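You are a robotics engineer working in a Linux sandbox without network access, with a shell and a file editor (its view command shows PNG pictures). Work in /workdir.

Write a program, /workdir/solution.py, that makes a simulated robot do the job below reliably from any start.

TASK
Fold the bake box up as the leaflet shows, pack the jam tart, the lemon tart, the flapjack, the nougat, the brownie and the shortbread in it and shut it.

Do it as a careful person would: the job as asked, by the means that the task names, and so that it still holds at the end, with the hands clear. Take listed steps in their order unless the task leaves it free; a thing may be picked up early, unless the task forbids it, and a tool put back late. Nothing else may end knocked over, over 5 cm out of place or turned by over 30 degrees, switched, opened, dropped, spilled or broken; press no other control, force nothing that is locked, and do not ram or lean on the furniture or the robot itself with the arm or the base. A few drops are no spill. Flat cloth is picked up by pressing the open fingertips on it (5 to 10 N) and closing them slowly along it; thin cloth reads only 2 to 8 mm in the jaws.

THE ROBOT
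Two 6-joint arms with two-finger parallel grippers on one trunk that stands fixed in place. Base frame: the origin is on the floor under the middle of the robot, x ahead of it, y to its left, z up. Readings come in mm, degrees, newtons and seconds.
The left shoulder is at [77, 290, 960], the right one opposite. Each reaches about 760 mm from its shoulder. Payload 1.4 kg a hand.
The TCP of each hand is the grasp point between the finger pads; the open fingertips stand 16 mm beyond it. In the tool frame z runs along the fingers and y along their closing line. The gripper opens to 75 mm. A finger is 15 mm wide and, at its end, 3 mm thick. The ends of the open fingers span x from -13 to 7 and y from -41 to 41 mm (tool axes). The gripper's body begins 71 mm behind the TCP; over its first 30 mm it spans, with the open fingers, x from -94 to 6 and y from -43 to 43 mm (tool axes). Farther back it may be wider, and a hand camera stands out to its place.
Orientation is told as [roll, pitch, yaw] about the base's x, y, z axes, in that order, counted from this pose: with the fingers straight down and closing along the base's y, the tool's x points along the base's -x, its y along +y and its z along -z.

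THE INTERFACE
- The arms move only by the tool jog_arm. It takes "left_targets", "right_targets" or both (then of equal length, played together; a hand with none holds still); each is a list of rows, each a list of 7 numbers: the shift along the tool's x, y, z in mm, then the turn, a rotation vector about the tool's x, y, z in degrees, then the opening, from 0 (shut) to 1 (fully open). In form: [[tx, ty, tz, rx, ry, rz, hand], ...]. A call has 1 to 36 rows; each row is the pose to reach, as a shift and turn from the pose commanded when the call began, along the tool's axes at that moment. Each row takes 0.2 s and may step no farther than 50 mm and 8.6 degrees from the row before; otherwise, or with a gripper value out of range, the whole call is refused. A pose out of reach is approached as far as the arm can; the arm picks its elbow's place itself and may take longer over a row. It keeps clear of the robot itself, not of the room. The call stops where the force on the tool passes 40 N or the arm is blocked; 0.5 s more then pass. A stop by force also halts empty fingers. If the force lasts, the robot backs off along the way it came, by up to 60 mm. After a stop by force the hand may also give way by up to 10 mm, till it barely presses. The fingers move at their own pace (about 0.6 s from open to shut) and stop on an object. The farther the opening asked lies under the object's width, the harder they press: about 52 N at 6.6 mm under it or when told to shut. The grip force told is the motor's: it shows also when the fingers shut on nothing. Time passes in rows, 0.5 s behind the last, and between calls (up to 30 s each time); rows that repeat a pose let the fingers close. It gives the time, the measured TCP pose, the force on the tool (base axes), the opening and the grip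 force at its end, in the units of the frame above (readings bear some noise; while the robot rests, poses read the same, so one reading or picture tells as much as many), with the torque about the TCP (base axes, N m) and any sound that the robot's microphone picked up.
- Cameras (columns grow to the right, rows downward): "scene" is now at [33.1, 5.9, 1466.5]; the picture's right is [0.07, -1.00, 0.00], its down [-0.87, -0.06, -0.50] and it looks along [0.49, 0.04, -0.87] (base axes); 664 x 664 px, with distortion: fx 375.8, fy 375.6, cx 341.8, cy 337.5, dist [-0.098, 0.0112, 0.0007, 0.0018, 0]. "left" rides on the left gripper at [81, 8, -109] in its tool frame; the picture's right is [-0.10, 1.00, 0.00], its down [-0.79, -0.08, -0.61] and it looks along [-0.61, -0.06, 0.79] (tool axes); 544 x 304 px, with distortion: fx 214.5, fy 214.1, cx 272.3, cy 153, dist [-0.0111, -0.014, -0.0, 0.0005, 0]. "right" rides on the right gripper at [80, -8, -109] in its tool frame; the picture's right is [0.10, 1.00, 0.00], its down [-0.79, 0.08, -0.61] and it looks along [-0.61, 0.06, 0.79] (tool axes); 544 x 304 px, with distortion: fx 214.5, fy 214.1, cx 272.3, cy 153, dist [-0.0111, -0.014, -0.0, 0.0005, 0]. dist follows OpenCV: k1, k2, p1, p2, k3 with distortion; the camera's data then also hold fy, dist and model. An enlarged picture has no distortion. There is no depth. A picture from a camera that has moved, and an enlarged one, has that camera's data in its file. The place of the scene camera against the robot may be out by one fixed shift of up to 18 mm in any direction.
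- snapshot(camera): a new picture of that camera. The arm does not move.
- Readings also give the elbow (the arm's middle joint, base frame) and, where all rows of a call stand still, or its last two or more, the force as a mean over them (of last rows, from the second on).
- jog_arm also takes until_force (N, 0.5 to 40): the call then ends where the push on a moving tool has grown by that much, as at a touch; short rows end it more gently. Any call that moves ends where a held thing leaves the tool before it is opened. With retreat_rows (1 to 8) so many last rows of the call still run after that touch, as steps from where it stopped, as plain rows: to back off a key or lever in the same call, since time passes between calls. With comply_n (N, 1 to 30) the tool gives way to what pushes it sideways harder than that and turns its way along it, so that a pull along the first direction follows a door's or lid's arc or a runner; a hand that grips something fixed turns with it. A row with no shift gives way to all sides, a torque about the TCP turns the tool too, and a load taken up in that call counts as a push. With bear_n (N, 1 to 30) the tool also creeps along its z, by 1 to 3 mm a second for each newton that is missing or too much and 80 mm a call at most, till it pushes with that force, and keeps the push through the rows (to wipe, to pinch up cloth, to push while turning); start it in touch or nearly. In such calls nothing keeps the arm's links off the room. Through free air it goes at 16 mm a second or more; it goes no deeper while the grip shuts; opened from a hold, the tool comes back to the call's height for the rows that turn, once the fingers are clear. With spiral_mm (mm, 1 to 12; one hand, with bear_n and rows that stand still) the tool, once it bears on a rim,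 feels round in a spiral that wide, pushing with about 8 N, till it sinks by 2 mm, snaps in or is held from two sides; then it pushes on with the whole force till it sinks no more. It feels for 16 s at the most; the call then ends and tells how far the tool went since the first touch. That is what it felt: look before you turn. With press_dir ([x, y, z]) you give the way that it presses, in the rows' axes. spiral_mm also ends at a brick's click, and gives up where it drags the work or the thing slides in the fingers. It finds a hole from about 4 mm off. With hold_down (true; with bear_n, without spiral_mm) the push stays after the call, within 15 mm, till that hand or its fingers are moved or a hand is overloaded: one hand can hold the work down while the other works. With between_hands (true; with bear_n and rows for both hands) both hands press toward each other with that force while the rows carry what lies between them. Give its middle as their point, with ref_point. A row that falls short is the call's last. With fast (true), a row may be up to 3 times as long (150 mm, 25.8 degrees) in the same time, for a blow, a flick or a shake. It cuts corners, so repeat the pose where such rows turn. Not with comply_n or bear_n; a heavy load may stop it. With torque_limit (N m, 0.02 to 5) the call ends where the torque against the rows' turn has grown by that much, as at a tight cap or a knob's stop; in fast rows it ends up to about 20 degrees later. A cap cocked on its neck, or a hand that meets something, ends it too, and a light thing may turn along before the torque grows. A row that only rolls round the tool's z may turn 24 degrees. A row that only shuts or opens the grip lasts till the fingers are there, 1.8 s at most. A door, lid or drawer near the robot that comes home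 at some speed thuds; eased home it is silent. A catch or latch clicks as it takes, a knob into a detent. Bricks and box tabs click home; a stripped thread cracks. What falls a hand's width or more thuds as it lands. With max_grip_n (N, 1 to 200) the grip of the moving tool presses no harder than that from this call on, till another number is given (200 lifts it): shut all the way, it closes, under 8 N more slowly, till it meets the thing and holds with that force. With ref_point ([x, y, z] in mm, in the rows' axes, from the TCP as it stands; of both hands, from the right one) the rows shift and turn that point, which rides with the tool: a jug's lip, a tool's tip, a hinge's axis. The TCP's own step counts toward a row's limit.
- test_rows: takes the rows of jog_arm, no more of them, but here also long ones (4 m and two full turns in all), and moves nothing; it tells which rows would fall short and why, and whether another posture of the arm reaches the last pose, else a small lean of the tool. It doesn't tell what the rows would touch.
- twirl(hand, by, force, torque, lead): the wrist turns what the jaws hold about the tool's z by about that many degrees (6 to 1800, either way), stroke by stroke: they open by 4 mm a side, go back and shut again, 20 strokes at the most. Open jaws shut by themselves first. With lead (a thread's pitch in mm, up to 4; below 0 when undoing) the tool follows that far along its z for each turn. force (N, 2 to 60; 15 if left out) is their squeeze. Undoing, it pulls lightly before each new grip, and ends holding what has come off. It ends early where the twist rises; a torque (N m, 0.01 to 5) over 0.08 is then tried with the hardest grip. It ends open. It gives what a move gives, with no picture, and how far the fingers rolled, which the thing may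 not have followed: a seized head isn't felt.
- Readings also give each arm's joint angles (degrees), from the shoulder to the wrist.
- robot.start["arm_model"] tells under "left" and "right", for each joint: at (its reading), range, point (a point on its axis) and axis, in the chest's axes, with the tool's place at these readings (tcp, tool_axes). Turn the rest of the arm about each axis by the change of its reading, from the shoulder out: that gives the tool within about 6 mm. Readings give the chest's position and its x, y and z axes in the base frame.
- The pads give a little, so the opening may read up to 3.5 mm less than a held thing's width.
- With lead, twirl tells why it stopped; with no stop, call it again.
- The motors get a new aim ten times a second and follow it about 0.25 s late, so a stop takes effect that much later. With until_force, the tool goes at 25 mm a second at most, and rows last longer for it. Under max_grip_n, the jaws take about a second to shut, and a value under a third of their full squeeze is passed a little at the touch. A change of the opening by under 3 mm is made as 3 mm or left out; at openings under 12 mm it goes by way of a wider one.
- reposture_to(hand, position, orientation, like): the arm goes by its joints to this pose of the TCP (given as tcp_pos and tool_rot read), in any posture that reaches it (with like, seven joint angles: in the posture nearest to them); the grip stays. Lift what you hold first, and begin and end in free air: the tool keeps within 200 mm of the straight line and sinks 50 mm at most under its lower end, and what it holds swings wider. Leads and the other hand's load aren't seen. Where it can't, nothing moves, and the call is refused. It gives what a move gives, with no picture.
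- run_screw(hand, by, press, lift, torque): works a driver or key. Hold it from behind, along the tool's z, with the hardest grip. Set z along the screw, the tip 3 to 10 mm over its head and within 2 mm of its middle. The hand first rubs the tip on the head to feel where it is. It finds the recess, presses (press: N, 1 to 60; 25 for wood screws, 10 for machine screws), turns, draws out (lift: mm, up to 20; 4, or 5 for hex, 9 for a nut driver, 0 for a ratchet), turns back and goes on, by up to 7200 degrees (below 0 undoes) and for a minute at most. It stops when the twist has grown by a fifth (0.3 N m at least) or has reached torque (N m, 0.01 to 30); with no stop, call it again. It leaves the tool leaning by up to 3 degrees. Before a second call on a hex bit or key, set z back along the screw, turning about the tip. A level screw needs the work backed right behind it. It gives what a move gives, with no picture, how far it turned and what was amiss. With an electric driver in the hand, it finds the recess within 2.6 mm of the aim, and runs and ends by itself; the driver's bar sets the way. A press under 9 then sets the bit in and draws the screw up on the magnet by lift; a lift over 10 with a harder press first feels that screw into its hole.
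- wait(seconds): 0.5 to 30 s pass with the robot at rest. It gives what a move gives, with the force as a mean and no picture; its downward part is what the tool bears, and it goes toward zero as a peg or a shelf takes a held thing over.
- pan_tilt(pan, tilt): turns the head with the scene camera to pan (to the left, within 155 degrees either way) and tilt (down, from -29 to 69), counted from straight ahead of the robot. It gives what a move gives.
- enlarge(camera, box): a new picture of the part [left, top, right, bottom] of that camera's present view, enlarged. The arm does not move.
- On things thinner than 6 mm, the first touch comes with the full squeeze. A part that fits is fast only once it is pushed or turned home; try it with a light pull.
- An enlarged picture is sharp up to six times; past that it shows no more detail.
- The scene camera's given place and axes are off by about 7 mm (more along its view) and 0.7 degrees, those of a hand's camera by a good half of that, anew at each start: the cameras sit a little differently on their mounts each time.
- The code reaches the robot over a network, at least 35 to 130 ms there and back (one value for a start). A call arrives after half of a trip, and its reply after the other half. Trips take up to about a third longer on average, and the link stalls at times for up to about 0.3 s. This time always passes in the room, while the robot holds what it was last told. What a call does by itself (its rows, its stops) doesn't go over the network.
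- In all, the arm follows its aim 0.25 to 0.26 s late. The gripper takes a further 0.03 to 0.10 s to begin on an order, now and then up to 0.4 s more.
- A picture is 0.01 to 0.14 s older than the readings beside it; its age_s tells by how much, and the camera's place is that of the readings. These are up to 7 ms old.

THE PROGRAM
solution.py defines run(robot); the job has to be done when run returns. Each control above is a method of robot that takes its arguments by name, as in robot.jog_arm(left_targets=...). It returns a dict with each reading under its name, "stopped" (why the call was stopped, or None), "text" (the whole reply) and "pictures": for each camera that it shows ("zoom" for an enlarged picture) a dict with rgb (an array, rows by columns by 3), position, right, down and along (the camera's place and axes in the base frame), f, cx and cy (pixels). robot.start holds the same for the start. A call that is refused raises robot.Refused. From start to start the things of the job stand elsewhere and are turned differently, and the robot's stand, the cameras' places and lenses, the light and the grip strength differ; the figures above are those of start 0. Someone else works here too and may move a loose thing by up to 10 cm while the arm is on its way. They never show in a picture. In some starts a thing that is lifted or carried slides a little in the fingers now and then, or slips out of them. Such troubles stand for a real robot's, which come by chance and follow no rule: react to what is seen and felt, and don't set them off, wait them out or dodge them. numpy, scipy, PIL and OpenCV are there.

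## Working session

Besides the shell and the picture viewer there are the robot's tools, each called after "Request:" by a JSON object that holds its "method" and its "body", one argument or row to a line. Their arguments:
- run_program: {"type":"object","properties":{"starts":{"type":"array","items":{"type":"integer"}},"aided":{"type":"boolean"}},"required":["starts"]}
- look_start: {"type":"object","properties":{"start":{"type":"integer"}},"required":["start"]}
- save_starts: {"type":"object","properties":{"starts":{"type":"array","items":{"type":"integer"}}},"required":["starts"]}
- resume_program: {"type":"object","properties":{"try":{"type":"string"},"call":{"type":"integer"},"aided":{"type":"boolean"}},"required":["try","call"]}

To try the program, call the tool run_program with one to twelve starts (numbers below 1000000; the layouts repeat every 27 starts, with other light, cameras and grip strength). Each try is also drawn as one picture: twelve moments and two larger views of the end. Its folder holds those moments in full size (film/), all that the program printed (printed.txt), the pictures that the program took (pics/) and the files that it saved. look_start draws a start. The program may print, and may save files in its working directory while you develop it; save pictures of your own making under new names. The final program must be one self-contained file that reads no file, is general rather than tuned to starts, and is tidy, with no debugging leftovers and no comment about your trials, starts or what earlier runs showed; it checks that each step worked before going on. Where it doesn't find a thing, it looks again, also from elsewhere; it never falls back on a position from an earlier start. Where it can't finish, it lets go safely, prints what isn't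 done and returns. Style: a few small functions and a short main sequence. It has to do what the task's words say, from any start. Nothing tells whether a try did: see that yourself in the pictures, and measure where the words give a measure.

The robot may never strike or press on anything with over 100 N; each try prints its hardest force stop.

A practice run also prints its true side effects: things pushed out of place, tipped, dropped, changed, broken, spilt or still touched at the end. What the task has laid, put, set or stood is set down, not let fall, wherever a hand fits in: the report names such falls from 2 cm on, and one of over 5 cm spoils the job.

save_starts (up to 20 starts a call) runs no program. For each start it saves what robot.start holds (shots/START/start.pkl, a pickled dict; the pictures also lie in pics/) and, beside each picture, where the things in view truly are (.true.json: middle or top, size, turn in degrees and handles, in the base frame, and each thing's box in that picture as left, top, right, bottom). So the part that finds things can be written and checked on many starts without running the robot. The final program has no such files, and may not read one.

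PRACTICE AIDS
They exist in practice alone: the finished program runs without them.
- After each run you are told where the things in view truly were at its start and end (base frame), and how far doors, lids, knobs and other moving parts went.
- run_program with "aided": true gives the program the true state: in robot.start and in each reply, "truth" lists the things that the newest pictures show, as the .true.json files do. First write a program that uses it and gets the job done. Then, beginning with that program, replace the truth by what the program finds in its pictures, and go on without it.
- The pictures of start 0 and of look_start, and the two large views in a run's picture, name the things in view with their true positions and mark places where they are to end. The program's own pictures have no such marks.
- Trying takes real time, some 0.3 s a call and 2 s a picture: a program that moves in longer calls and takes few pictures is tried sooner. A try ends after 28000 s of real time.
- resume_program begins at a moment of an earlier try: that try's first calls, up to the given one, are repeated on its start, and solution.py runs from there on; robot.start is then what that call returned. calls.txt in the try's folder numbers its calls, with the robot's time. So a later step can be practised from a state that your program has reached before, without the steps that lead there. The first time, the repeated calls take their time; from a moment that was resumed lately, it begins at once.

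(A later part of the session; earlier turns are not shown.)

```bash
cd /workdir && cat src/c_see.py src/c_seefood.py src/c_view.py
```

```text
def edge_table():
    """Points along the panels' edges and slots: their panel, place and way out, and whether the card is cut there."""
    rows = []
    slots = [np.array([(u, -66.7), (u + 35, -66.7), (u + 35, -71.6), (u, -71.6)]) for u in (-68, 33)]
    for index, outline in [(i, panel[3]) for i, panel in enumerate(PANELS.values())] + [(0, slot) for slot in slots]:
        for a, b in zip(outline, np.roll(outline, -1, 0)):
            count, out = int(np.linalg.norm(b - a) / 6), unit(np.array([b[1] - a[1], a[0] - b[0]]))
            for point in a + np.outer((np.arange(count) + 0.5) / max(count, 1), b - a):
                beyond = [i for i, panel in enumerate(PANELS.values())
                          if cv2.pointPolygonTest(panel[3].astype('f4'), point + out, False) > 0]
                rows.append((index, (*point, 0), (*out, 0), beyond in ([], [index]), beyond == [index]))
    return [np.array(column) for column in zip(*rows)]


EDGE_PANEL, EDGE_POINT, EDGE_OUT, EDGE_CUT, EDGE_SLOT = edge_table()
CONVEX = [ConvexHull(panel[3]).equations for panel in PANELS.values()]


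def edges(box):
    """The edge points of the box, their ways out and their panels' normals."""
    R, t = (np.array(x)[EDGE_PANEL] for x in zip(*map(box.frame, PANELS)))
    return (R @ EDGE_POINT[..., None])[..., 0] + t, (R @ EDGE_OUT[..., None])[..., 0], R[..., 2]


def first_hit(box, eye, points):
    """How far along the ray to each point the box is met: 1 at the point, infinite where it is missed."""
    nearest = np.full(len(points), np.inf)
    for name, sides in zip(PANELS, CONVEX):
        R, t = box.frame(name)
        start, rays = (eye - t) @ R, (points - eye) @ R
        far = -start[2] / np.where(rays[:, 2] == 0, 1e-9, rays[:, 2])
        inside = ((start + far[:, None] * rays)[:, :2] @ sides[:, :2].T + sides[:, 2]).max(1) < 0.3
        nearest = np.where(inside & (far > 0), np.minimum(nearest, far), nearest)
    return nearest


class View:
    """A picture and its camera's true place. white is high on card and low on wood and cut edges."""

    def __init__(self, picture):
        self.picture, self.eye = picture, np.array(picture['position'], float)
        self.axes = np.array([picture['right'], picture['down'], picture['along']], float)
        self.rgb = gaussian_filter(picture['rgb'].astype('f4'), (0.7, 0.7, 0))
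        self.white = (self.rgb[..., 2] + 4) / (self.rgb[..., 0] + 35)

    def moved(self, shift, R, pivot=0):
        """This view with its camera turned about the pivot and then shifted."""
        view = copy.copy(self)
        view.eye, view.axes = pivot + shift + R @ (self.eye - pivot), self.axes @ R.T
        return view

    def along_with(self, old, new):
        """This view, moved as a box moves from its old place to its new one."""
        return self.moved(new.at(0, 0) - old.at(0, 0), turn(UP, new.place[2] - old.place[2]), old.at(0, 0))

    def depth(self, points):
        return (points - self.eye) @ self.axes[2]

    def project(self, points):
        x, y, z = np.moveaxis((points - self.eye) @ self.axes.T, -1, 0)
        x, y = np.clip([x, y] / np.maximum(z, 1), -1.7, 1.7)
        k1, k2, p1, p2, _ = self.picture.get('dist', np.zeros(5))
        r2, f = x * x + y * y, self.picture['f']
        k = 1 + k1 * r2 + k2 * r2 * r2
        x, y = x * k + 2 * p1 * x * y + p2 * (r2 + 2 * x * x), y * k + p1 * (r2 + 2 * y * y) + 2 * p2 * x * y
        return np.stack([x * f + self.picture['cx'], y * self.picture.get('fy', f) + self.picture['cy']], -1)

    def sample(self, pixels):
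        return map_coordinates(self.white, np.moveaxis(pixels[..., ::-1], -1, 0), order=1, cval=np.nan)

    def colours(self, grid):
        return cv2.remap(self.rgb, self.project(grid).astype('f4'), None, cv2.INTER_LINEAR)

    def blank_out(self, groups):
        """Leaves out what these groups of points cover."""
        mask = np.zeros(self.white.shape, 'u1')
        for points in groups:
            if np.sum(self.depth(points) > 25) > 2:
                cv2.fillConvexPoly(mask, cv2.convexHull(self.project(points[self.depth(points) > 25]).astype('i4')), 1)
        self.white = np.where(cv2.dilate(mask, np.ones((11, 11))) > 0, np.nan, self.white)


class Borders:
    """The places where a view should show white card ending, at a cut edge or against the table."""

    def __init__(self, view, box, names=PANELS):
        points, outs, normals = edges(box)
        wanted = np.isin(EDGE_PANEL, [list(PANELS).index(name) for name in names])
        index = np.tile(np.nonzero(wanted & (view.depth(points) > 40))[0], 2)
        face = np.repeat([CARD / 2, -CARD / 2], len(index) // 2)
        points, outs, normals = points[index] + face[:, None] * normals[index], outs[index], normals[index]
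        far = np.linalg.norm(points - view.eye, axis=1)[:, None]
        rays, pixel = (points - view.eye) / far, far / view.picture['f']
        runs = np.cross(outs, normals)
        across = unit(np.cross(rays, runs))
        across *= np.sign(np.sum(across * (outs * -np.sum(rays * normals, 1)[:, None] + normals * np.sum(rays * outs, 1)[:, None]), 1)
                          * face)[:, None]
        cut = EDGE_CUT[index] & (-np.sum(rays * outs, 1) * CARD > 1.2 * pixel[:, 0])
        facing = np.sum(rays * normals, 1) * face < 0
        inner, here, outer = (first_hit(box, view.eye, points + k * across) for k in (-3, 0, 4))
        keep = np.isfinite(inner) & (np.minimum(inner, here) > 1 - 14 / far[:, 0])
        keep &= np.where(EDGE_SLOT[index], face > 0, cut | (facing & np.isinf(outer)))
        pixels = view.project(points)
        spacing = view.project(points + 6 * runs) - pixels + 1e-9
        keep &= index % np.ceil(4 / np.linalg.norm(spacing, axis=1)) == 0
        normals = unit(spacing)[:, ::-1] * [1, -1]
        normals *= np.sign(np.sum(normals * (view.project(points + across) - pixels), 1))[:, None]
        self.index, self.face, self.points, self.pixels, self.normals = (x[keep] for x in (index, face, points, pixels, normals))

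    def at(self, box):
        points, _, normals = edges(box)
        return points[self.index] + self.face[:, None] * normals[self.index]

    def find(self, view, reach):
        """How far off the clearest drop in whiteness lies, in pixels, and how clear it is; nan where hidden."""
        steps = np.arange(-reach - 1.5, reach + 1.6, 0.5)
        profile = view.sample(self.pixels[:, None] + steps[:, None] * self.normals[:, None])
        drops, steps = profile[:, :-4] - profile[:, 4:], steps[2:-2]
        best = np.nan_to_num(drops * np.exp(-0.5 * (steps / (reach + 1)) ** 2))[:, 1:-1].argmax(1) + 1
        a, b, c = (drops[np.arange(len(best)), best + k] for k in (-1, 0, 1))
        return steps[best] + 0.25 * np.clip((a - c) / np.minimum(a - 2 * b + c, -1e-6), -2, 2), b + 0 * profile.sum(1)

    def evidence(self, view, reach=1.5):
        """For each border point in sight, from 1 where the picture shows it to -0.6 where it does not."""
        drops = self.find(view, reach)[1]
        return np.clip(drops[np.isfinite(drops)] / 0.05 - 0.8, -0.6, 1)


def edge_maps(view, radius):
    """For eight directions, how clearly the whiteness drops that way within the radius of each pixel."""
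    slopes, disc = np.gradient(gaussian_filter(view.white, 0.8)), cv2.getStructuringElement(cv2.MORPH_ELLIPSE, (2 * radius + 1,) * 2)
    drops = [-2.5 * (np.cos(a) * slopes[1] + np.sin(a) * slopes[0]) - 1.5 * np.hypot(*slopes) for a in np.arange(8) * np.pi / 4]
    maps = [cv2.blur(cv2.dilate(np.clip(np.nan_to_num(drop) / 0.025 - 0.3, 0, 1).astype('f4'), disc), (radius | 1,) * 2) for drop in drops]
    return np.pad(np.where(np.isnan(view.white), 0.4, maps), ((0, 0), (1, 1), (1, 1)), constant_values=0.4)


def likely_places(view, box, span, turn_span, names):
    """The box at the places near its own that fit the view, best first."""
    borders, step, middle = Borders(view, box, names), np.clip(span / 9, 3, 12), box.at(0, 0)
    maps = edge_maps(view, int(0.8 * step * view.picture['f'] / np.linalg.norm(middle - view.eye)) + 1)
    shifts, scores, places = level_grid(0, span, step).reshape(-1, 3), [], []
    for yaw in np.arange(-turn_span, turn_span + 0.1, step / 2.5):
        pixels = view.project((borders.points - middle) @ turn(UP, yaw).T + middle + shifts[:, None])
        column, row = np.moveaxis(np.clip(pixels + 1.5, 0, np.array(maps.shape[:0:-1]) - 1).astype(int), -1, 0)
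        way = np.round((np.degrees(np.arctan2(*borders.normals.T[::-1])) - yaw) / 45).astype(int) % 8
        scores += list(maps[way, row, column].sum(1) - 2 * np.linalg.norm(shifts, axis=1) / span)
        places += list(box.place + shifts + yaw * UP)
    scores, places = np.array(scores), np.array(places)
    for _ in range(4):
        yield box.but(place=places[scores.argmax()])
        scores[np.linalg.norm((places - places[scores.argmax()]) * [1, 1, 2], axis=1) < 3.5 * step] = -np.inf


def search_angle(view, box, name):
    """The angle of a crease that fits the view best. Either of the wall top's two creases may take the bend."""
    options = [{name: angle} for angle in np.arange(-46 if 'ear' in name else 0, 122, 2.0)]
    if name == 'wall top':
        options = [{name: share * angle, 'inner wall': (1 - share) * angle} for share in (0, 0.5, 1) for angle in np.arange(0, 182, 3.0)
                   if angle < 110 or share == 0.5]
    return max(map(box.but, options), key=lambda b: Borders(view, b, family(name)).evidence(view).sum() - 0.03 * abs(b.bend(name) - box.bend(name)))


def refine(view, box, pivot, slack, loose=(), names=PANELS, reaches=(6, 4, 2.5, 1.5)):
    """Fits the box's place, the loose creases and, within its slack, the camera's pose to the borders in the view."""
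    def state(x):
        return view.moved(x[3:6], spun(x[6:9]), pivot), box.but({n: box.angles[n] + a for n, a in zip(loose, x[9:])}, box.place + x[:3])
    spread = np.r_[slack, [5] * len(loose)] + 1e-3
    x = np.zeros(len(spread))
    for reach in reaches:
        borders = Borders(*state(x), names)
        offsets, drops = borders.find(state(x)[0], reach)
        good = drops > 0.04

        def misfit(x):
            camera, model = state(x)
            errors = np.sum((camera.project(borders.at(model)) - borders.pixels) * borders.normals, 1) - offsets
            return np.r_[np.arcsinh(errors[good] * 3 / reach) * reach / 6, x / spread]
        x = least_squares(misfit, x, x_scale=spread, max_nfev=5).x
    return state(x)


def match(view, box, pivot, slack, names=(), span=24, turn_span=6):
    """Fits the box to the view: first the panels that cannot have turned, then the named creases."""
    steady, fits = PANELS.keys() - {child for name in names for child in family(name)}, []
    for guess in likely_places(view, box, span, turn_span, steady):
        fit = refine(view, guess, pivot, slack, names=steady, reaches=(12, 8) * (span > 50) + (6, 4, 2.5, 1.5))
        fits.append((agreement(*fit, steady), fit))
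        if fits[-1][0] > 0.9:
            break
    view, box = max(fits, key=lambda fit: fit[0])[1]
    for name in names:
        box = search_angle(view, box, name)
    return refine(view, box, pivot, np.array(slack) / 2, names, reaches=(2.5, 1.5)) if names else (view, box)


def agreement(view, box, names=PANELS):
    """The share of the borders in sight that the view confirms; 0 when too few are in sight."""
    evidence = Borders(view, box, names).evidence(view)
    return np.mean(evidence > 0) if len(evidence) > 15 else 0.0


def level_grid(middle, span, step):
    offsets = np.arange(-span, span + 0.1, step)
    return middle + offsets[:, None, None] * X + offsets[:, None] * Y


def opened(mask, size):
    return cv2.morphologyEx(np.uint8(mask), cv2.MORPH_OPEN, np.ones((size, size)))


def filled(mask):
    """The convex hull of each patch of a mask."""
    hulls = [cv2.convexHull(patch) for patch in cv2.findContours(np.uint8(mask), cv2.RETR_EXTERNAL, cv2.CHAIN_APPROX_SIMPLE)[0]]
    return cv2.drawContours(np.zeros(mask.shape, 'u1'), hulls, -1, 1, -1) > 0


def depth_in(mask):
    """How far inside a mask of 4 mm cells each cell lies; below 0 outside it."""
    inside, outside = (np.minimum(cv2.distanceTransform(np.uint8(part), cv2.DIST_L2, 5), 250) for part in (mask, ~mask))
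    return 4 * (inside - outside)


class TableMap:
    """The wooden top round the blank, and the other things on it."""

    def __init__(self, view, blank):
        self.grid = grid = level_grid((500, 100, TABLE), 700, 4)
        colours = np.log(cv2.GaussianBlur(view.colours(grid), (0, 0), 1) + 10)
        warmth, light = colours[..., 0] - colours[..., 2], colours[..., 0]
        away = -depth_in(np.isfinite(first_hit(blank, view.eye, grid.reshape(-1, 3))).reshape(light.shape))
        ring = (away > 20) & (away < 70)
        free = opened((warmth > 0.35 * np.median(warmth[ring])) & (light > np.median(light[ring]) - 0.4) | (away < 14), 5)
        labels = cv2.connectedComponents(opened(free, 11))[1]
        self.top = depth_in(filled(labels == np.median(labels[away < 0])))
        self.things = depth_in(filled(opened((self.top > 20) & (free == 0) & np.isfinite(view.sample(view.project(grid))), 4)))

    def lookup(self, field, points):
        return map_coordinates(field, np.moveaxis(points - self.grid[0, 0, :2], -1, 0) / 4, order=1, cval=-99)

    def on_top(self, points):
        return self.lookup(self.top, points)

    def free(self, points):
        """Above 0 at the points (x, y) that are on the top and clear of the other things."""
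        return self.lookup(np.minimum(self.top + 15, -self.things - 25), points)


class Pastry(NamedTuple):
    length: float
    width: float
    height: float
    colour: tuple
    slot: tuple


FOOD = {'jam tart': Pastry(42, 41, 17, (172, 8, 26), (-49, 29)), 'lemon tart': Pastry(42, 41, 17, (240, 194, 30), (49, 29)),
        'flapjack': Pastry(42, 36, 18, (207, 143, 56), (-49, -27)), 'nougat': Pastry(40, 30, 20, (240, 152, 166), (0, 30)),
        'brownie': Pastry(38, 38, 20, (110, 65, 35), (49, -27)), 'shortbread': Pastry(44, 28, 17, (240, 206, 138), (0, -24))}
TRAY = TABLE + 4


def unlikeness(shades, name):
    """How far the patch round each point is from a pastry's colour. The tarts' fillings may shine."""
    off = np.array([shades - np.log(np.minimum(np.add(FOOD[name].colour, shine), 255) + 40) for shine in (0, 40, 90)[:3 if 'tart' in name else 1]])
    far = np.linalg.norm(off - 0.6 * off.mean(-1, keepdims=True), axis=-1) + 0.05 * np.arange(len(off))[:, None, None]
    return cv2.blur(far.min(0), (7, 7) if 'tart' in name else (9, 9))


def find_food(view, middle, span, names=FOOD, allowed=None):
    """The spots of the pastries that are in sight near the middle: each is a lone patch of its colour."""
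    grid, names = level_grid((*middle[:2], TRAY + 18), span + 36, 3), list(names)
    shades = np.log(view.colours(grid) + 40)
    smooth = cv2.blur(shades, (5, 5)) + 0 * view.sample(view.project(grid))[..., None]
    steps = [np.roll(smooth, np.rint(11 * polar(X, Y, angle)[:2]).astype(int), (0, 1)) for angle in range(0, 360, 15)] - smooth
    apart = np.nan_to_num(np.sort(np.sum(steps * unit(np.nansum(steps, 0) + 1e-6), -1), 0)[[2, 13]].min(0))
    scores = np.minimum(2.5 * apart - 0.1, 0.35 + 0.1 * apart) - [unlikeness(shades, name) for name in names]
    inside = (np.abs(grid[..., :2] - middle[:2]).max(2) <= span) & (allowed(grid[..., :2]) > 0 if allowed else True)
    points, scores, spots = grid[inside], scores[:, inside], {}
    while scores.max() > 0:
        which, where = np.unravel_index(scores.argmax(), scores.shape)
        spots[names[which]] = fit_pastry(view, names[which], points[where])
        away = np.linalg.norm(points - points[where], axis=1)
        scores[which], scores[:, away < 28] = -1, -1
        scores[:, away < 190] *= 1.1
    return spots


def fit_pastry(view, name, near):
    """The spot (x, y, z of its foot, yaw) at which a pastry's outline fits the view best."""
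    length, width, height = FOOD[name][:3]
    foot, round_ = np.array([*near[:2], TRAY]), 'tart' in name
    corners = np.array([width / 2 * polar(X, Y, angle) for angle in range(0, 360, 30)] if round_
                       else list(itertools.product((-length / 2, length / 2), (-width / 2, width / 2), [0])))
    shifts, fits = level_grid(0, 14, 1).reshape(-1, 1, 3), []
    for yaw in range(0, 1 if round_ else 180, 4):
        low = foot + corners @ turn(UP, yaw).T
        high = view.eye + (low + height * UP - view.eye) * (view.eye[2] - TRAY) / (view.eye[2] - TRAY - height)
        outline = np.vstack([low, high])[ConvexHull(np.vstack([low, high])[:, :2]).vertices]
        runs = np.repeat(np.roll(outline, -1, 0) - outline, 5, 0)
        points = np.repeat(outline, 5, 0) + runs * np.tile(np.arange(0.1, 1, 0.2), len(outline))[:, None] + shifts
        inner, outer = (np.log(view.colours(points + k * unit(np.cross(runs, UP))) + 40) for k in (-2, 2))
        scores = np.sqrt(np.linalg.norm(inner - outer, axis=2)) @ np.linalg.norm(runs, axis=1) / np.linalg.norm(runs, axis=1).sum()
        fits.append((scores.max(), *(foot + shifts[scores.argmax(), 0]), yaw))
    return np.array(max(fits)[1:])


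BOARD = [level_grid((x, y, 880), 55, 55) for x in (5, 115) for y in range(-385, 386, 110)]


def mounted(view, mount):
    return view.moved(mount[:3], spun(mount[3:]), view.eye)


class Cameras:
    """Takes pictures, and knows how far each camera sits off its given place."""

    def __init__(self, arms):
        self.arms, self.robot = arms, arms.robot
        self.mounts = {camera: np.zeros(6) for camera in HANDS + ('scene',)}

    def without_arms(self, view, own=None):
        parts = {hand: arm_parts(hand, self.arms.pose(hand)) for hand in HANDS}
        view.blank_out([part for hand in HANDS for part in parts[hand][:3 if hand == own else None]] + BOARD)
        return view

    def hand(self, hand):
        self.arms.wait(0.5)
        (p, R), pose = self.arms.read(hand), self.arms.pose(hand)
        in_tool = View(self.robot.snapshot(camera=hand)['pictures'][hand]).moved(-p, R.T, p)
        view = mounted(in_tool, self.mounts[hand]).moved(pose.p, pose.R)
        view.in_tool = in_tool
        return self.without_arms(view, hand)

    def scene(self, points=None):
        """The whole view from the head, or an enlarged one of these points."""
        view = mounted(View(self.robot.snapshot(camera='scene')['pictures']['scene']), self.mounts['scene'])
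        if points is not None:
            pixels, size = view.project(points), np.array(view.white.shape[::-1])
            frame = np.clip([pixels.min(0) - 15, pixels.max(0) + 15], 0, size - 1).astype(int).ravel().tolist()
            view = mounted(View(self.robot.enlarge(camera='scene', box=frame)['pictures']['zoom']), self.mounts['scene'])
        return self.without_arms(view)


def lookouts(hand, box):
    """Varied poses from which a hand's camera has the whole blank in view."""
    idle = arm_balls(other(hand), [PARKED[other(hand)]])
    for roll, lean, v in ((-75, 0, 100), (-20, 20, 20), (25, -10, 100), (80, 10, 20)):
        target, options = box.at(0, v), []
        azimuth = np.degrees(np.arctan2(*(target - SHOULDER[hand])[1::-1]))
        for tilt, far, share in itertools.product(range(-30, 41, 10), range(300, 520, 40), (1, 0.6)):
            pose = Pose(target, aim(azimuth, tilt, share * roll), 75, tool_point=[80 - 0.61 * far, 0, 0.79 * far - 109]).shifted(0 * UP)
            room = min(reach(hand, [pose]), pose.hull()[:, 2].min() - TABLE - 60, 600 - pose.hull()[:, 0].max(),
                       clearance(arm_balls(hand, [pose]), idle) - 60, 14)
            options.append((5 * room - far / 10 - 0.3 * abs(tilt - lean) + 20 * share, pose))
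        yield max(options, key=lambda option: option[0])[1]


APEXES = np.array([[5, -39.2, 16], [5, 39.2, 16]])


def fingertips(views):
    """Where the open fingers end in a hand's pictures: they alone are dark in all of them."""
    light = np.max([view.rgb[..., 0] for view in views], 0)
    tips = []
    for corner in views[0].in_tool.project(APEXES).astype(int) - 32:
        patch = cv2.resize(light[corner[1]:, corner[0]:][:64, :64], None, fx=4, fy=4)
        rows, columns = np.nonzero(patch < (np.percentile(patch, 2) + np.median(patch)) / 2)
        tips.append(corner + np.array([columns[rows < rows.min() + 6].mean(), rows.min() - 2]) / 4 - 0.375)
    return np.array(tips)


def sightings(cameras, box):
    """Views of the blank from several poses of each hand, with the hand and its joints' readings."""
    for hand in HANDS:
        for pose in lookouts(hand, box):
            cameras.arms.travel(hand, pose)
            yield cameras.hand(hand), hand, cameras.arms.joints(hand) - cameras.arms.zero[hand]
        cameras.arms.park(hand)


def calibration(sights, box):
    """The blank at its true place, and for each hand the joints' zero errors and the camera's mount."""
    tips = {hand: fingertips([view for view, h, _ in sights if h == hand]) for hand in HANDS}
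    spread = np.r_[15, 15, 1, np.tile([1.2, 1.5, 1.5, 2.5, 2, 2.5, 6, 6, 6, 0.4, 0.4, 0.4], 2)]

    def unpacked(x):
        return box.but(place=box.place + x[:3]), dict(zip(HANDS, x[3:].reshape(2, 2, 6)))

    def expected(errors, view, hand, joints):
        return mounted(view.in_tool, errors[hand][1]).moved(*forward(hand, joints + errors[hand][0]))

    def misfit(x):
        (blank, errors), terms = unpacked(x), [x / spread]
        for sight, seen, there in fits:
            told, true = expected(errors, *sight), seen.along_with(there, blank)
            terms += [(true.eye - told.eye + 100 * (true.axes[2] - told.axes[2])) / 2, spin_of(true.axes.T @ told.axes) / 0.5]
        return np.concatenate(terms + [(mounted(view.in_tool, errors[h][1]).project(APEXES) - tips[h]).ravel() / 1.4 for view, h, _ in sights])
    x, fits = np.zeros(27), []
    for span in (72, 54, 24):
        x = least_squares(misfit, x, x_scale=spread, loss='cauchy', f_scale=3).x
        (blank, errors), fits = unpacked(x), []
        for sight in sights:
            view = expected(errors, *sight)
            view.white = sight[0].white
            seen, there = match(view, blank, blank.at(0, 60), np.array([30, 30, 6, 0, 0, 20, 4, 4, 0]) * span / 72, (), span, span / 6)
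            fits += [(sight, seen, there)] * int(agreement(seen, there) > 0.8)
    if min(sum(sight[1] == hand for sight, _, _ in fits) for hand in HANDS) < 2:
        raise Trouble('a hand camera does not see the blank')
    x = least_squares(misfit, x, x_scale=spread, loss='cauchy', f_scale=3).x
    note('cal %s rms %.2f' % (len(fits), np.sqrt(np.mean(misfit(x)[27:] ** 2))))
    return unpacked(x)
```

```bash
cd /workdir && cat src/d_plan.py src/e_fold.py
```

```text
class Jaws:
    """Poses of a hand that closes across a crease. Tilt raises the outer finger; lean and along suit the arm's reach."""

    def __init__(self, box, name, sign, lean, along):
        crease, self.out, _ = box.crease(name)
        self.sign, self.across = sign, np.cross(self.out, UP)
        self.foot = np.array([*crease[:2], TABLE]) + along * self.across
        self.level = turn(self.out, lean) @ np.column_stack([-sign * self.across, sign * self.out, -UP])
        self.sideways = self.across * (self.level[:, 2] @ self.across) / self.level[2, 2]

    def __call__(self, inward, height, tilt, gap, push=(0, 0), finger=-1, squeeze=0.0, share=0.0):
        """The inner (-1) or outer (1) fingertip lies so far inward of the crease and so high, and pushes (inward, down)."""
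        pose = Pose(self.foot - inward * self.out + height * (UP + self.sideways), turn(self.across, tilt) @ self.level,
                    gap - squeeze, -push[0] * self.out - push[1] * UP, TIP + finger * self.sign * gap / 2 * Y)
        pose.point = pose.point - finger * share * gap * self.out
        return pose


def jaw_styles(alongs, leans=(-20, -10, 0, 10, 20)):
    return {(sign, lean, along): 0.4 * abs(lean) + 0.04 * abs(along) for sign in (1, -1) for lean in leans for along in alongs}


def room_round(pose, balls):
    """How far the hand keeps from these balls, and its body from what may lie on the table."""
    hull = pose.hull()
    return min(clearance(np.c_[hull, np.full(len(hull), -1.5)], balls), hull[FINGER_SIDE == 0, 2].min() - TABLE - 22)


def within_reach(hand, pose, shift):
    """The pose, moved by as much of the shift as the hand can follow."""
    return max((pose.shifted(share * shift) for share in (1, 0.75, 0.5, 0.25, 0)), key=lambda moved: min(reach(hand, [moved]), 5))


BULK = np.array([[-44, 0, -166, 60], [-44, 0, -86, 62], [88, 0, -118, 28], [-15, 0, -15, 35]])


class Work:
    """A hand's piece of work: its key poses in each style, the styles' costs, and the other hand's work that helps with it."""

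    def __init__(self, box, keys, styles, touched, helper=None, hands=HANDS):
        home = box.but(place=(0, 0, 0))
        walls, ways = home.balls(touched), [keys(home, *style) for style in styles]
        room = np.array([min(room_round(pose, walls) for pose in way) for way in ways])
        self.keys, self.styles, self.helper, self.hands = keys, list(styles), helper, hands
        self.costs = np.array(list(styles.values())) + 2 * np.maximum(0, 10 - room)
        self.p, self.R = np.array([[x.p for x in way] for way in ways]), np.array([[x.R for x in way] for way in ways])
        self.bulk = np.array([[[*(x.p + x.R @ ball[:3]), ball[3]] for x in way for ball in BULK] for way in ways])
        if helper:
            self.apart = np.array([[clearance(mine, theirs) for theirs in helper.bulk] for mine in self.bulk])

    def scores(self, hand, places):
        """How well the hand can work in each style with the box at each of the places, leaving room for the other hand."""
        Z = turn(UP, places[:, 2])[:, None, None]
        p = (Z @ self.p[..., None])[..., 0] + places[:, None, None] * [1, 1, 0]
        scores = np.minimum(leeway(hand, p, Z @ self.R).min(-1), 25) - self.costs
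        if self.helper:
            pairs = np.minimum(self.helper.scores(other(hand), places)[:, None], (self.apart - 15) / 1.5 - self.helper.costs)
            scores = np.minimum(scores, pairs.max(2) + 4) + 0.01 * scores
        return scores


def pin_pose(box, spot, yaw, tilt):
    """Both fingertips press the box down at the spot (u, v)."""
    return Pose(box.at(*spot, CARD), aim(box.place[2] + yaw, tilt, 0), 70, -17 * UP)


def pin_work(box, spots):
    """The ways to pin the box at one of the spots, the first of which are the best."""
    styles = {(spot, yaw, tilt): 0.3 * rank + 0.12 * abs(tilt) for rank, spot in enumerate(spots) for yaw in range(0, 360, 30)
              for tilt in (0, 15, 30, 42, -20) if abs(spot[0]) + 35 * abs(np.sin(np.radians(yaw))) < 80}
    return Work(box, lambda *style: [pin_pose(*style)], styles, ())


def best_plan(work, box, hand, scores):
    """The plan (score, hand, style, the other hand's style) for the best of the styles, with the arms clear of each other."""
    style, helper = work.styles[scores.argmax()], work.helper
    if not helper:
        return scores.max(), hand, style, None
    keys, helps, best = work.keys(box, *style), helper.scores(other(hand), box.place[None])[0], (-99, None)
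    busy = arm_balls(hand, keys + [keys[1].shifted(90 * UP)])
    helps = np.minimum(helps, work.apart[scores.argmax()] / 1.5 - helper.costs)
    for i in np.argsort(-helps):
        if helps[i] <= max(best[0], -8):
            break
        room = clearance(arm_balls(other(hand), helper.keys(box, *helper.styles[i])), busy)
        best = max(best, (min(helps[i], (room - 15) / 1.5 - helper.costs[i]), helper.styles[i]), key=lambda b: b[0])
    return min(scores.max(), best[0] + 4), hand, style, best[1]


def plan_here(work, box):
    return max((best_plan(work, box, hand, work.scores(hand, box.place[None])[0]) for hand in work.hands), key=lambda p: p[0])


def grip_work(box, sides):
    """The ways to take one of these side walls between the fingers."""
    def keys(box, side, sign, lean):
        astride = Jaws(box, side, sign, lean, 0)(-2 - 0.35 * (90 - box.angles[side]), 22, 0, 38, finger=0)
        return [astride, astride.shifted(0 * UP, 1.6)]
    styles = {(side, sign, lean): 0.15 * abs(lean) for side in sides for sign in (1, -1) for lean in (-30, -15, 0, 15, 30)}
    return Work(box, keys, styles, [name for side in sides for name in family(side)])


def slide_work(box):
    """The box is slid by a side wall, or under the fingertips while none stands."""
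    sides = [side for side in SIDES if box.angles[side] > 70]
    return grip_work(box, sides) if sides else pin_work(box, [(0, 0), (-40, 0), (0, 160)])


def room_at(box, table, places):
    """Above 0 at the places where the box lies on the table, clear of all else."""
    points = box.but(place=(0, 0, 0)).footprint()
    return table.free((points @ turn(UP, -places[:, 2]))[..., :2] + places[:, None, :2]).min(1)


def slides(box, table):
    """The places that one or two straight slides lead to, cheapest first: (cost, place, (place, hand, style) of the first slide)."""
    size, step, grips = np.array([17, 21, 37]), np.array([20, 20, 10]), slide_work(box)
    start = np.clip(np.rint((box.place - [250, 10, box.place[2] - 180]) / step), 0, size - 1)
    cells = np.array(list(np.ndindex(*size)))
    places = box.place + (cells - start) * step
    room = room_at(box, table, places)
    holds = np.full((len(places), 2, len(grips.styles)), -99, 'f4')
    for part in np.array_split(np.nonzero(room > min(0, room_at(box, table, box.place[None])[0] - 4))[0], 20):
        holds[part] = np.stack([grips.scores(hand, places[part]) for hand in HANDS], 1)
    ends = np.nonzero((room > 0) & (holds.max((1, 2)) > 3))[0]

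    def from_cell(cell):
        line = np.rint(np.linspace(cell, cells[ends], 9)).astype(int)
        worst = holds.reshape(*size, -1)[tuple(np.moveaxis(line, -1, 0))].min(0)
        shift = (cells[ends] - cell) * step
        cost = 1 + 0.012 * np.hypot(*shift[:, :2].T) + 0.02 * np.abs(shift[:, 2]) + np.maximum(0, 14 - worst.max(1))
        return np.where(worst.max(1) > 3, cost, np.inf), worst.argmax(1)
    direct, grip = from_cell(start)
    costs, first = direct.copy(), np.arange(len(ends))
    for hub in np.random.default_rng(0).permutation(np.nonzero(direct < 12)[0])[:2400 // holds[0].size]:
        total = direct[hub] + from_cell(cells[ends[hub]])[0]
        first[total < costs], costs = hub, np.minimum(costs, total)
    costs += 0.015 * np.hypot(*(places[ends, :2] - [380, 160]).T) + 0.03 * np.abs((places[ends, 2] + 195) % 360 - 180)
    hand, style = np.divmod(grip[first], len(grips.styles))
    return [(costs[i], places[ends[i]], (places[ends[first[i]]], HANDS[hand[i]], grips.styles[style[i]]))
            for i in np.argsort(costs) if costs[i] < np.inf]


def plan_move(work, box, table):
    """The work's score at the best place that the box can be slid to, and the first slide on the way there."""
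    options, tried, best = slides(box, table), [], (-999, -999, None)
    for batch in (options[i:i + 200] for i in range(0, len(options), 200)):
        costs, places = (np.array([option[k] for option in batch]) for k in (0, 1))
        if 25 - work.costs.min() - costs[0] < best[0] + 2:
            break
        for hand in work.hands:
            scores = work.scores(hand, places)
            hopes = scores.max(1) - costs
            for i in np.argsort(-hopes):
                if hopes[i] > max(best[0] + 1, -25) and not any(hand == h and np.abs(places[i] - p).sum() < 35 for h, p in tried):
                    tried.append((hand, places[i]))
                    score = best_plan(work, box.but(place=places[i]), hand, scores[i])[0]
                    best = max(best, (score - costs[i], score, batch[i][2]), key=lambda b: b[0])
    return best[1:]


PRESS = 25
FLAPS = {'left side': 47.2, 'right side': 47.2, 'wall top': 50.6, 'front wall': 53, 'left lid wing': 38, 'right lid wing': 38, 'lid flap': 38}


def flap_work(box, name):
    def keys(box, *style):
        jaws = Jaws(box, name, *style)
        return [jaws(20, CARD, -3, 75), jaws(30, CARD, 38, 25)]
    return Work(box, keys, jaw_styles((-16, 0, 16) if 'wall' in name else (-30, 0, 30)), family(name))


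def nip_stroke(arms, hand, jaws, depth, length, rest, top):
    """One fingertip pins the card down while the other nips the flap's edge, and the hand tilts to lift it."""
    span, height = polar(X, Y, rest)[:2] * length
    arms.move(hand, [jaws(depth, CARD, -2.5, span + depth, (0, PRESS), squeeze=13, share=0.3)] * 5, max_grip_n=12)
    if arms.gap(hand) < span + depth - 11:
        return
    inside = arms.gap(hand) - span

    def chord(tilt):
        run, rise = polar(X, Y, tilt)[:2] * inside
        return run + np.sqrt(max(length ** 2 - (rise + height) ** 2, 400))
    steps = [(-2.5, 0.2), (-2.5, 0.1), (-2, 0), (-1, 0), (0, 0), (1, 0), (2.5, 0)] if rest < 8 else [(-1, 0.1), (1, 0)]
    steps += [(tilt, 0) for tilt in np.r_[np.arange(4, top, 3.5), [top] * 12]]
    arms.move(hand, [jaws(depth, CARD, tilt, chord(tilt), (0, PRESS), squeeze=8, share=share) for tilt, share in steps])
    note('  stroke %.1f/%.1f chord %.1f' % (inside, depth, chord(top)), hand)
    arms.move(hand, [jaws(depth, CARD, top / 2, min(75, chord(top) + 10), (0, 14)), jaws(depth, CARD, 0, 75, (0, 7))], 12)


def overfold(arms, hand, jaws, depth, length, peak, force):
    """Shuts the jaws on a raised flap, folds it far past upright and presses it down, as the card springs back by almost half."""
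    arms.move(hand, [jaws(depth, CARD, 0, gap, (0, 18)) for gap in np.r_[np.arange(72, depth + 4, -4), [depth + 4] * 2]], max_grip_n=10)
    if arms.gap(hand) > depth + 9:
        arms.move(hand, [jaws(depth, CARD, 0, 75, (0, 7))], 12)
        return False
    way = [jaws(depth, CARD, tilt, (depth * np.sin(np.radians(angle)) + 2) / np.cos(np.radians(angle - 90 - tilt)), (0, 18), share=0.3)
           for angle, tilt in zip(np.linspace(95, peak, 10), np.linspace(3, 36, 10))]
    radius = 0.62 * depth
    press = [jaws(*(radius * polar(-X, Y, angle) + 3 * Y)[:2], tilt, way[-1].gap, (0, load), finger=1)
             for angle, tilt, load in ((peak - 4, 28, force / 2), (peak + 2, 15, force), (peak - 6, 33, 5))]
    firm = bool(radius > 0.6 * length)
    arms.move(hand, way + (press[:2] if firm else way[-1:]), max_grip_n=20)
    arms.wait(5 if firm else 1)
    note('  over %.1f %s' % (way[-1].gap, arms.reply[hand + '_force']), hand)
    arms.move(hand, press[2:] * firm + [jaws(depth, CARD, 30, depth + 8, (0, 6)), jaws(depth, CARD, 15, 72, (0, 4)), jaws(depth, 8, 0, 75)], 14)
    return True


def fold_flap(job, name, wanted):
    """Folds a flap with one hand until it rests at the wanted angle."""
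    arms, length, locked = job.arms, FLAPS[name], 36 if wanted > 60 else 90
    hand, style = job.stage(flap_work(job.box, name), name)
    for stroke in range(10):
        jaws = Jaws(job.box, name, *style)
        above = jaws(22, 56, -2.5, 75)
        lookout = within_reach(hand, above, 50 * jaws.out + 30 * above.R[:, 0] * [1, 1, 0])
        arms.travel(hand, lookout, 0 if stroke else 130)
        job.look(hand, name)
        rest, jaws = job.box.bend(name), Jaws(job.box, name, *style)
        if rest >= wanted:
            return
        nip = rest < locked
        depth = min(69 - length * np.cos(np.radians(rest)), 30 if nip else 1.27 * length)
        arms.move(hand, [jaws(depth, height, -2.5, 75) for height in (56, 22, 7, -1, -1)]
                  + [jaws(depth, CARD, -2.5, 75, (0, PRESS if nip else 18), share=0.3 * nip)] * 2, 12)
        if nip:
            nip_stroke(arms, hand, jaws, depth, length, rest, 26 if rest < 8 else 36)
        elif not overfold(arms, hand, jaws, depth, length, 146, 34):
            locked = min(rest + 4, 55)
    raise Trouble(f'the {name} does not stay up')


def ear_pose(box, name, angle, face, spin, toward, tilt):
    """The rear one of two fingers astride an ear touches it at this angle. The fingers' straight edge, which turns along
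    by the share spin, and their lean are told as angles of the ear."""
    def heading(a):
        return np.degrees(np.arctan2(*polar(out, inward, a)[1::-1]))
    crease, out, inward = box.crease(name)
    along = np.cross(out, inward)
    crease = crease + along * (TABLE + 14 - crease[2]) / along[2]
    edge = face + spin * np.clip(angle, 0, 70)
    R = aim(heading(toward), tilt, heading(edge) + 180 - heading(toward))
    rear = np.sign(R[:, 1] @ polar(out, inward, edge + (90 if face > 45 else -90)))
    finger = (HAND[FINGER_SIDE == rear] - TIP) @ R.T
    ray, push = polar(out, inward, angle), polar(out, inward, angle + 90)
    push = unit(push * [1, 1, 0])
    low, high = (np.max(finger[finger[:, 2] < height] @ push) for height in (8, 40))
    tip = crease + 42 * ray - (high + CARD / 2) * push
    pose = Pose([*tip[:2], TABLE + 13 + 34 * max(0, rear * R[2, 1])], R, 34, push * np.clip(angle / 100, 0, 1.3), TIP + 17 * rear * Y)
    pose.overhang, pose.clear = high - low, pose.shifted(-19 * push)
    return pose


def ear_work(box, name):
    """Pushed high up, an ear tips its side over and jams on the floor, so the fingertip has to lead."""
    def keys(box, *style):
        return [ear_pose(box, name, 0, *style).clear, ear_pose(box, name, 70, *style), ear_pose(box, name, 148, *style)]
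    turns = [(180, 0), (180, 0.6), (150, 0), (120, 0), (90, 0.5), (0, 1), (20, 1)]
    leans = [(0, 0)] + list(itertools.product(range(0, 360, 30), (12, 24, 36)))
    styles = {style: 0.2 * ear_pose(box, name, 148, *style).overhang + 0.15 * style[3] + 2 * style[1]
              for style in (a + b for a in turns for b in leans)
              if max(ear_pose(box, name, angle, *style).overhang for angle in (5, 30, 55)) < 2}
    pins = [(u, v) for v in (0, 100, -115, 160, 215) for u in (-40, 40)]
    return Work(box, keys, styles, [name], pin_work(box, pins))


def fold_ear(job, name):
    """Sweeps an ear round until it rests square to its side."""
    hand, style = job.stage(ear_work(job.box, name), name)
    job.arms.travel(hand, ear_pose(job.box, name, max(job.box.angles[name], 0), *style).clear.shifted(55 * UP), 80)
    job.look(hand, name)
    for peak in (148, 156, 164):
        if job.box.angles[name] > 76:
            return
        way = [ear_pose(job.box, name, angle, *style) for angle in np.linspace(job.box.angles[name], peak, 14)]
        job.arms.move(hand, [way[0].clear.shifted(50 * UP), way[0].clear, way[0].clear] + way + way[-1:], 14)
        job.arms.wait(8)
        back = [ear_pose(job.box, name, angle, *style).shifted(0 * UP) for angle in np.linspace(peak, 65, 7)]
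        job.arms.move(hand, back + [back[-1].shifted(55 * UP)], 14)
        job.look(hand, name)
    job.expect(name, 76)


def carry_pose(jaws, fold, wall, gap, force=0):
    """The jaws hold the inner wall, which rested at the angle fold, and the front wall stands at the angle wall."""
    lean = min(90 - fold, 45) * (1 - wall / 90)
    tip = CARD / 2 * Y + 47.2 * polar(-X, Y, wall) + 28 * polar(-X, Y, np.interp(wall, [0, 10], [fold, 90 - lean]))
    return jaws(*tip[:2], -lean, gap, force * polar(-Y, X, wall)[:2], finger=0)


def carry_work(box):
    def keys(box, *style):
        return [carry_pose(Jaws(box, 'front wall', *style), box.bend('wall top'), wall, 28) for wall in (0, 45, 90)]
    pins = pin_work(box, [(u, v) for v in (20, 48) for u in (0, -35, 35)])
    return Work(box, keys, jaw_styles((-50, -20, 0, 20, 50), range(-36, 37, 12)), family('front wall'), pins)


def raise_front(job):
    """Takes the raised inner wall by its faces and carries the front wall up with it."""
    hand, style = job.stage(carry_work(job.box), 'front wall', 'wall top')
    start = carry_pose(Jaws(job.box, 'front wall', *style), job.box.bend('wall top'), 0, 28)
    job.arms.travel(hand, start.shifted(-50 * start.R[:, 2] + 10 * UP), 100)
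    job.look(hand, 'front wall', 'wall top')
    if job.box.angles['front wall'] > 28:
        return
    jaws, fold = Jaws(job.box, 'front wall', *style), job.box.bend('wall top')
    start = carry_pose(jaws, fold, 0, 28)
    job.arms.move(hand, [start.shifted(-50 * start.R[:, 2]), start] + [start.shifted(0 * UP, 0)] * 5, 12, max_grip_n=30)
    note('  pinched', hand)
    way = [carry_pose(jaws, fold, wall, 0, min(5, wall / 4)) for wall in np.linspace(5, 92, 16)]
    job.arms.move(hand, way + way[-1:] * 12)
    note('  carried', hand)
    back = [carry_pose(jaws, fold, wall, gap, force) for wall, gap, force in ((80, 0, 3), (68, 0, 1.5), (58, 0, 0), (58, 30, 0), (58, 30, 0))]
    job.arms.move(hand, back + [back[-1].shifted(-45 * back[-1].R[:, 2])], 12)
    job.look(hand, 'front wall', 'wall top')
    job.expect('front wall', 28)


def roll_way(jaws):
    """The inner finger stands the front wall up and rolls the inner wall over, while the outer one comes to back it."""
    way = []
    for wall, fold, tilt, play, inward, down in ((32, 20, 50, 0, 0, 0), (50, 33, 50, 0, 0.5, 0), (68, 45, 50, 0, 0.5, 0), (80, 55, 52, 5, 1, 0.5),
                                                 (82, 68, 52, 3, 0.5, 1.5), (83, 82, 46, 2, 0.5, 3), (84, 96, 38, 2, 0.5, 4), (85, 111, 30, 2, 0.5, 4.5)):
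        top, flap = polar(-X, Y, wall + min(fold, 45 + fold / 4)), polar(-X, Y, wall + fold)
        tip = CARD / 2 * (Y - polar(Y, X, wall + fold)) + 47.2 * polar(-X, Y, wall) + 6.7 * top + 32 * flap
        gap = (tip @ polar(Y, X, wall) + CARD / 2) / np.sin(np.radians(wall + tilt)) + play
        way.append(jaws(*tip[:2], -tilt, gap if wall > 75 else 20, (inward, down)))
    return way


def roll_work(box):
    def keys(box, *style):
        jaws = Jaws(box, 'front wall', *style)
        return [*roll_way(jaws)[::4], jaws(8, CARD, 0, 10)]
    pins = [(u, v) for v in (100, 60, 160) for u in (0, -40, 40)]
    return Work(box, keys, jaw_styles((-16, 0, 16)), family('front wall'), pin_work(box, pins))


def roll_front(job):
    """Rolls the inner wall down over the ears, squeezes its tabs along the floor and presses them into their slots."""
    arms = job.arms
    hand, style = job.stage(roll_work(job.box), 'front wall', 'wall top')
    jaws = Jaws(job.box, 'front wall', *style)
    arms.travel(hand, roll_way(jaws)[0].shifted(30 * UP + 25 * jaws.out), 100)
    job.look(hand)
    jaws = Jaws(job.box, 'front wall', *style)
    arms.follow(hand, roll_way(jaws), 5, max_grip_n=30)
    note('  rolled', hand)
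    way = [jaws(40, 29, -18, 48, (0, 5)), jaws(39, 18, -8, 44, (0, 7)), jaws(36, 8, 0, 40, (0, 10)), jaws(36, CARD, 0, 38, (0, 14))]
    arms.move(hand, [pose for pose in way for _ in range(3)], 10)
    note('  down', hand)
    arms.move(hand, [jaws(-CARD / 2, CARD, 0, max(gap, 9.5), (0, 5), finger=1, squeeze=max(gap, 9.5) - gap + 6)
                     for gap in np.r_[np.arange(38, 6, -2), [6] * 10]], max_grip_n=60)
    note('  squeezed', hand)
    shut = 6 < arms.gap(hand) < 11
    loose = jaws(3.3, 6, 0, min(75, arms.gap(hand) + (20 if shut else 50)), finger=0)
    arms.move(hand, [loose] * 4 + [loose.shifted(70 * UP)], 12)
    if not shut:
        raise Trouble('the inner wall does not go down')
    above = jaws(5.5, 70, 0, 1, finger=0)
    arms.follow(hand, [above, above.shifted(-14 * UP)], max_grip_n=10)
    arms.move(hand, [jaws(5.5, 47, 0, 1, (0, force), finger=0) for force in (0, 0, 14, 28, 28, 28, 28, 14, 0)] + [above], 10)
    job.box = job.box.but({name: 90 for name in family('front wall') + SIDES + EARS[::2]})
    job.look(hand, 'front wall', 'wall top')
    job.expect('front wall', 80)
    job.expect('wall top', 160)


def square_side(job, name):
    """Pinches a side wall upright: where it leans out, its ear stands too high for the inner wall to pass."""
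    hand, style = job.stage(grip_work(job.box, [name]), name)
    job.arms.travel(hand, Jaws(job.box, *style, 0)(-5, 72, 0, 38, finger=0))
    job.look(hand, name)
    jaws = Jaws(job.box, *style, 0)
    way = [jaws(-5, 72, 0, 38, finger=0), jaws(-2, 22, 0, 38, finger=0)] + [jaws(1.5, 22, 4, 0, finger=0)] * 12
    job.arms.move(hand, way, 14, max_grip_n=12)
    note('  squared', hand)
    job.arms.move(hand, [jaws(1, 22, 2, 10, finger=0), way[1], way[1], way[0]], 14)
    job.look(hand, name)
```

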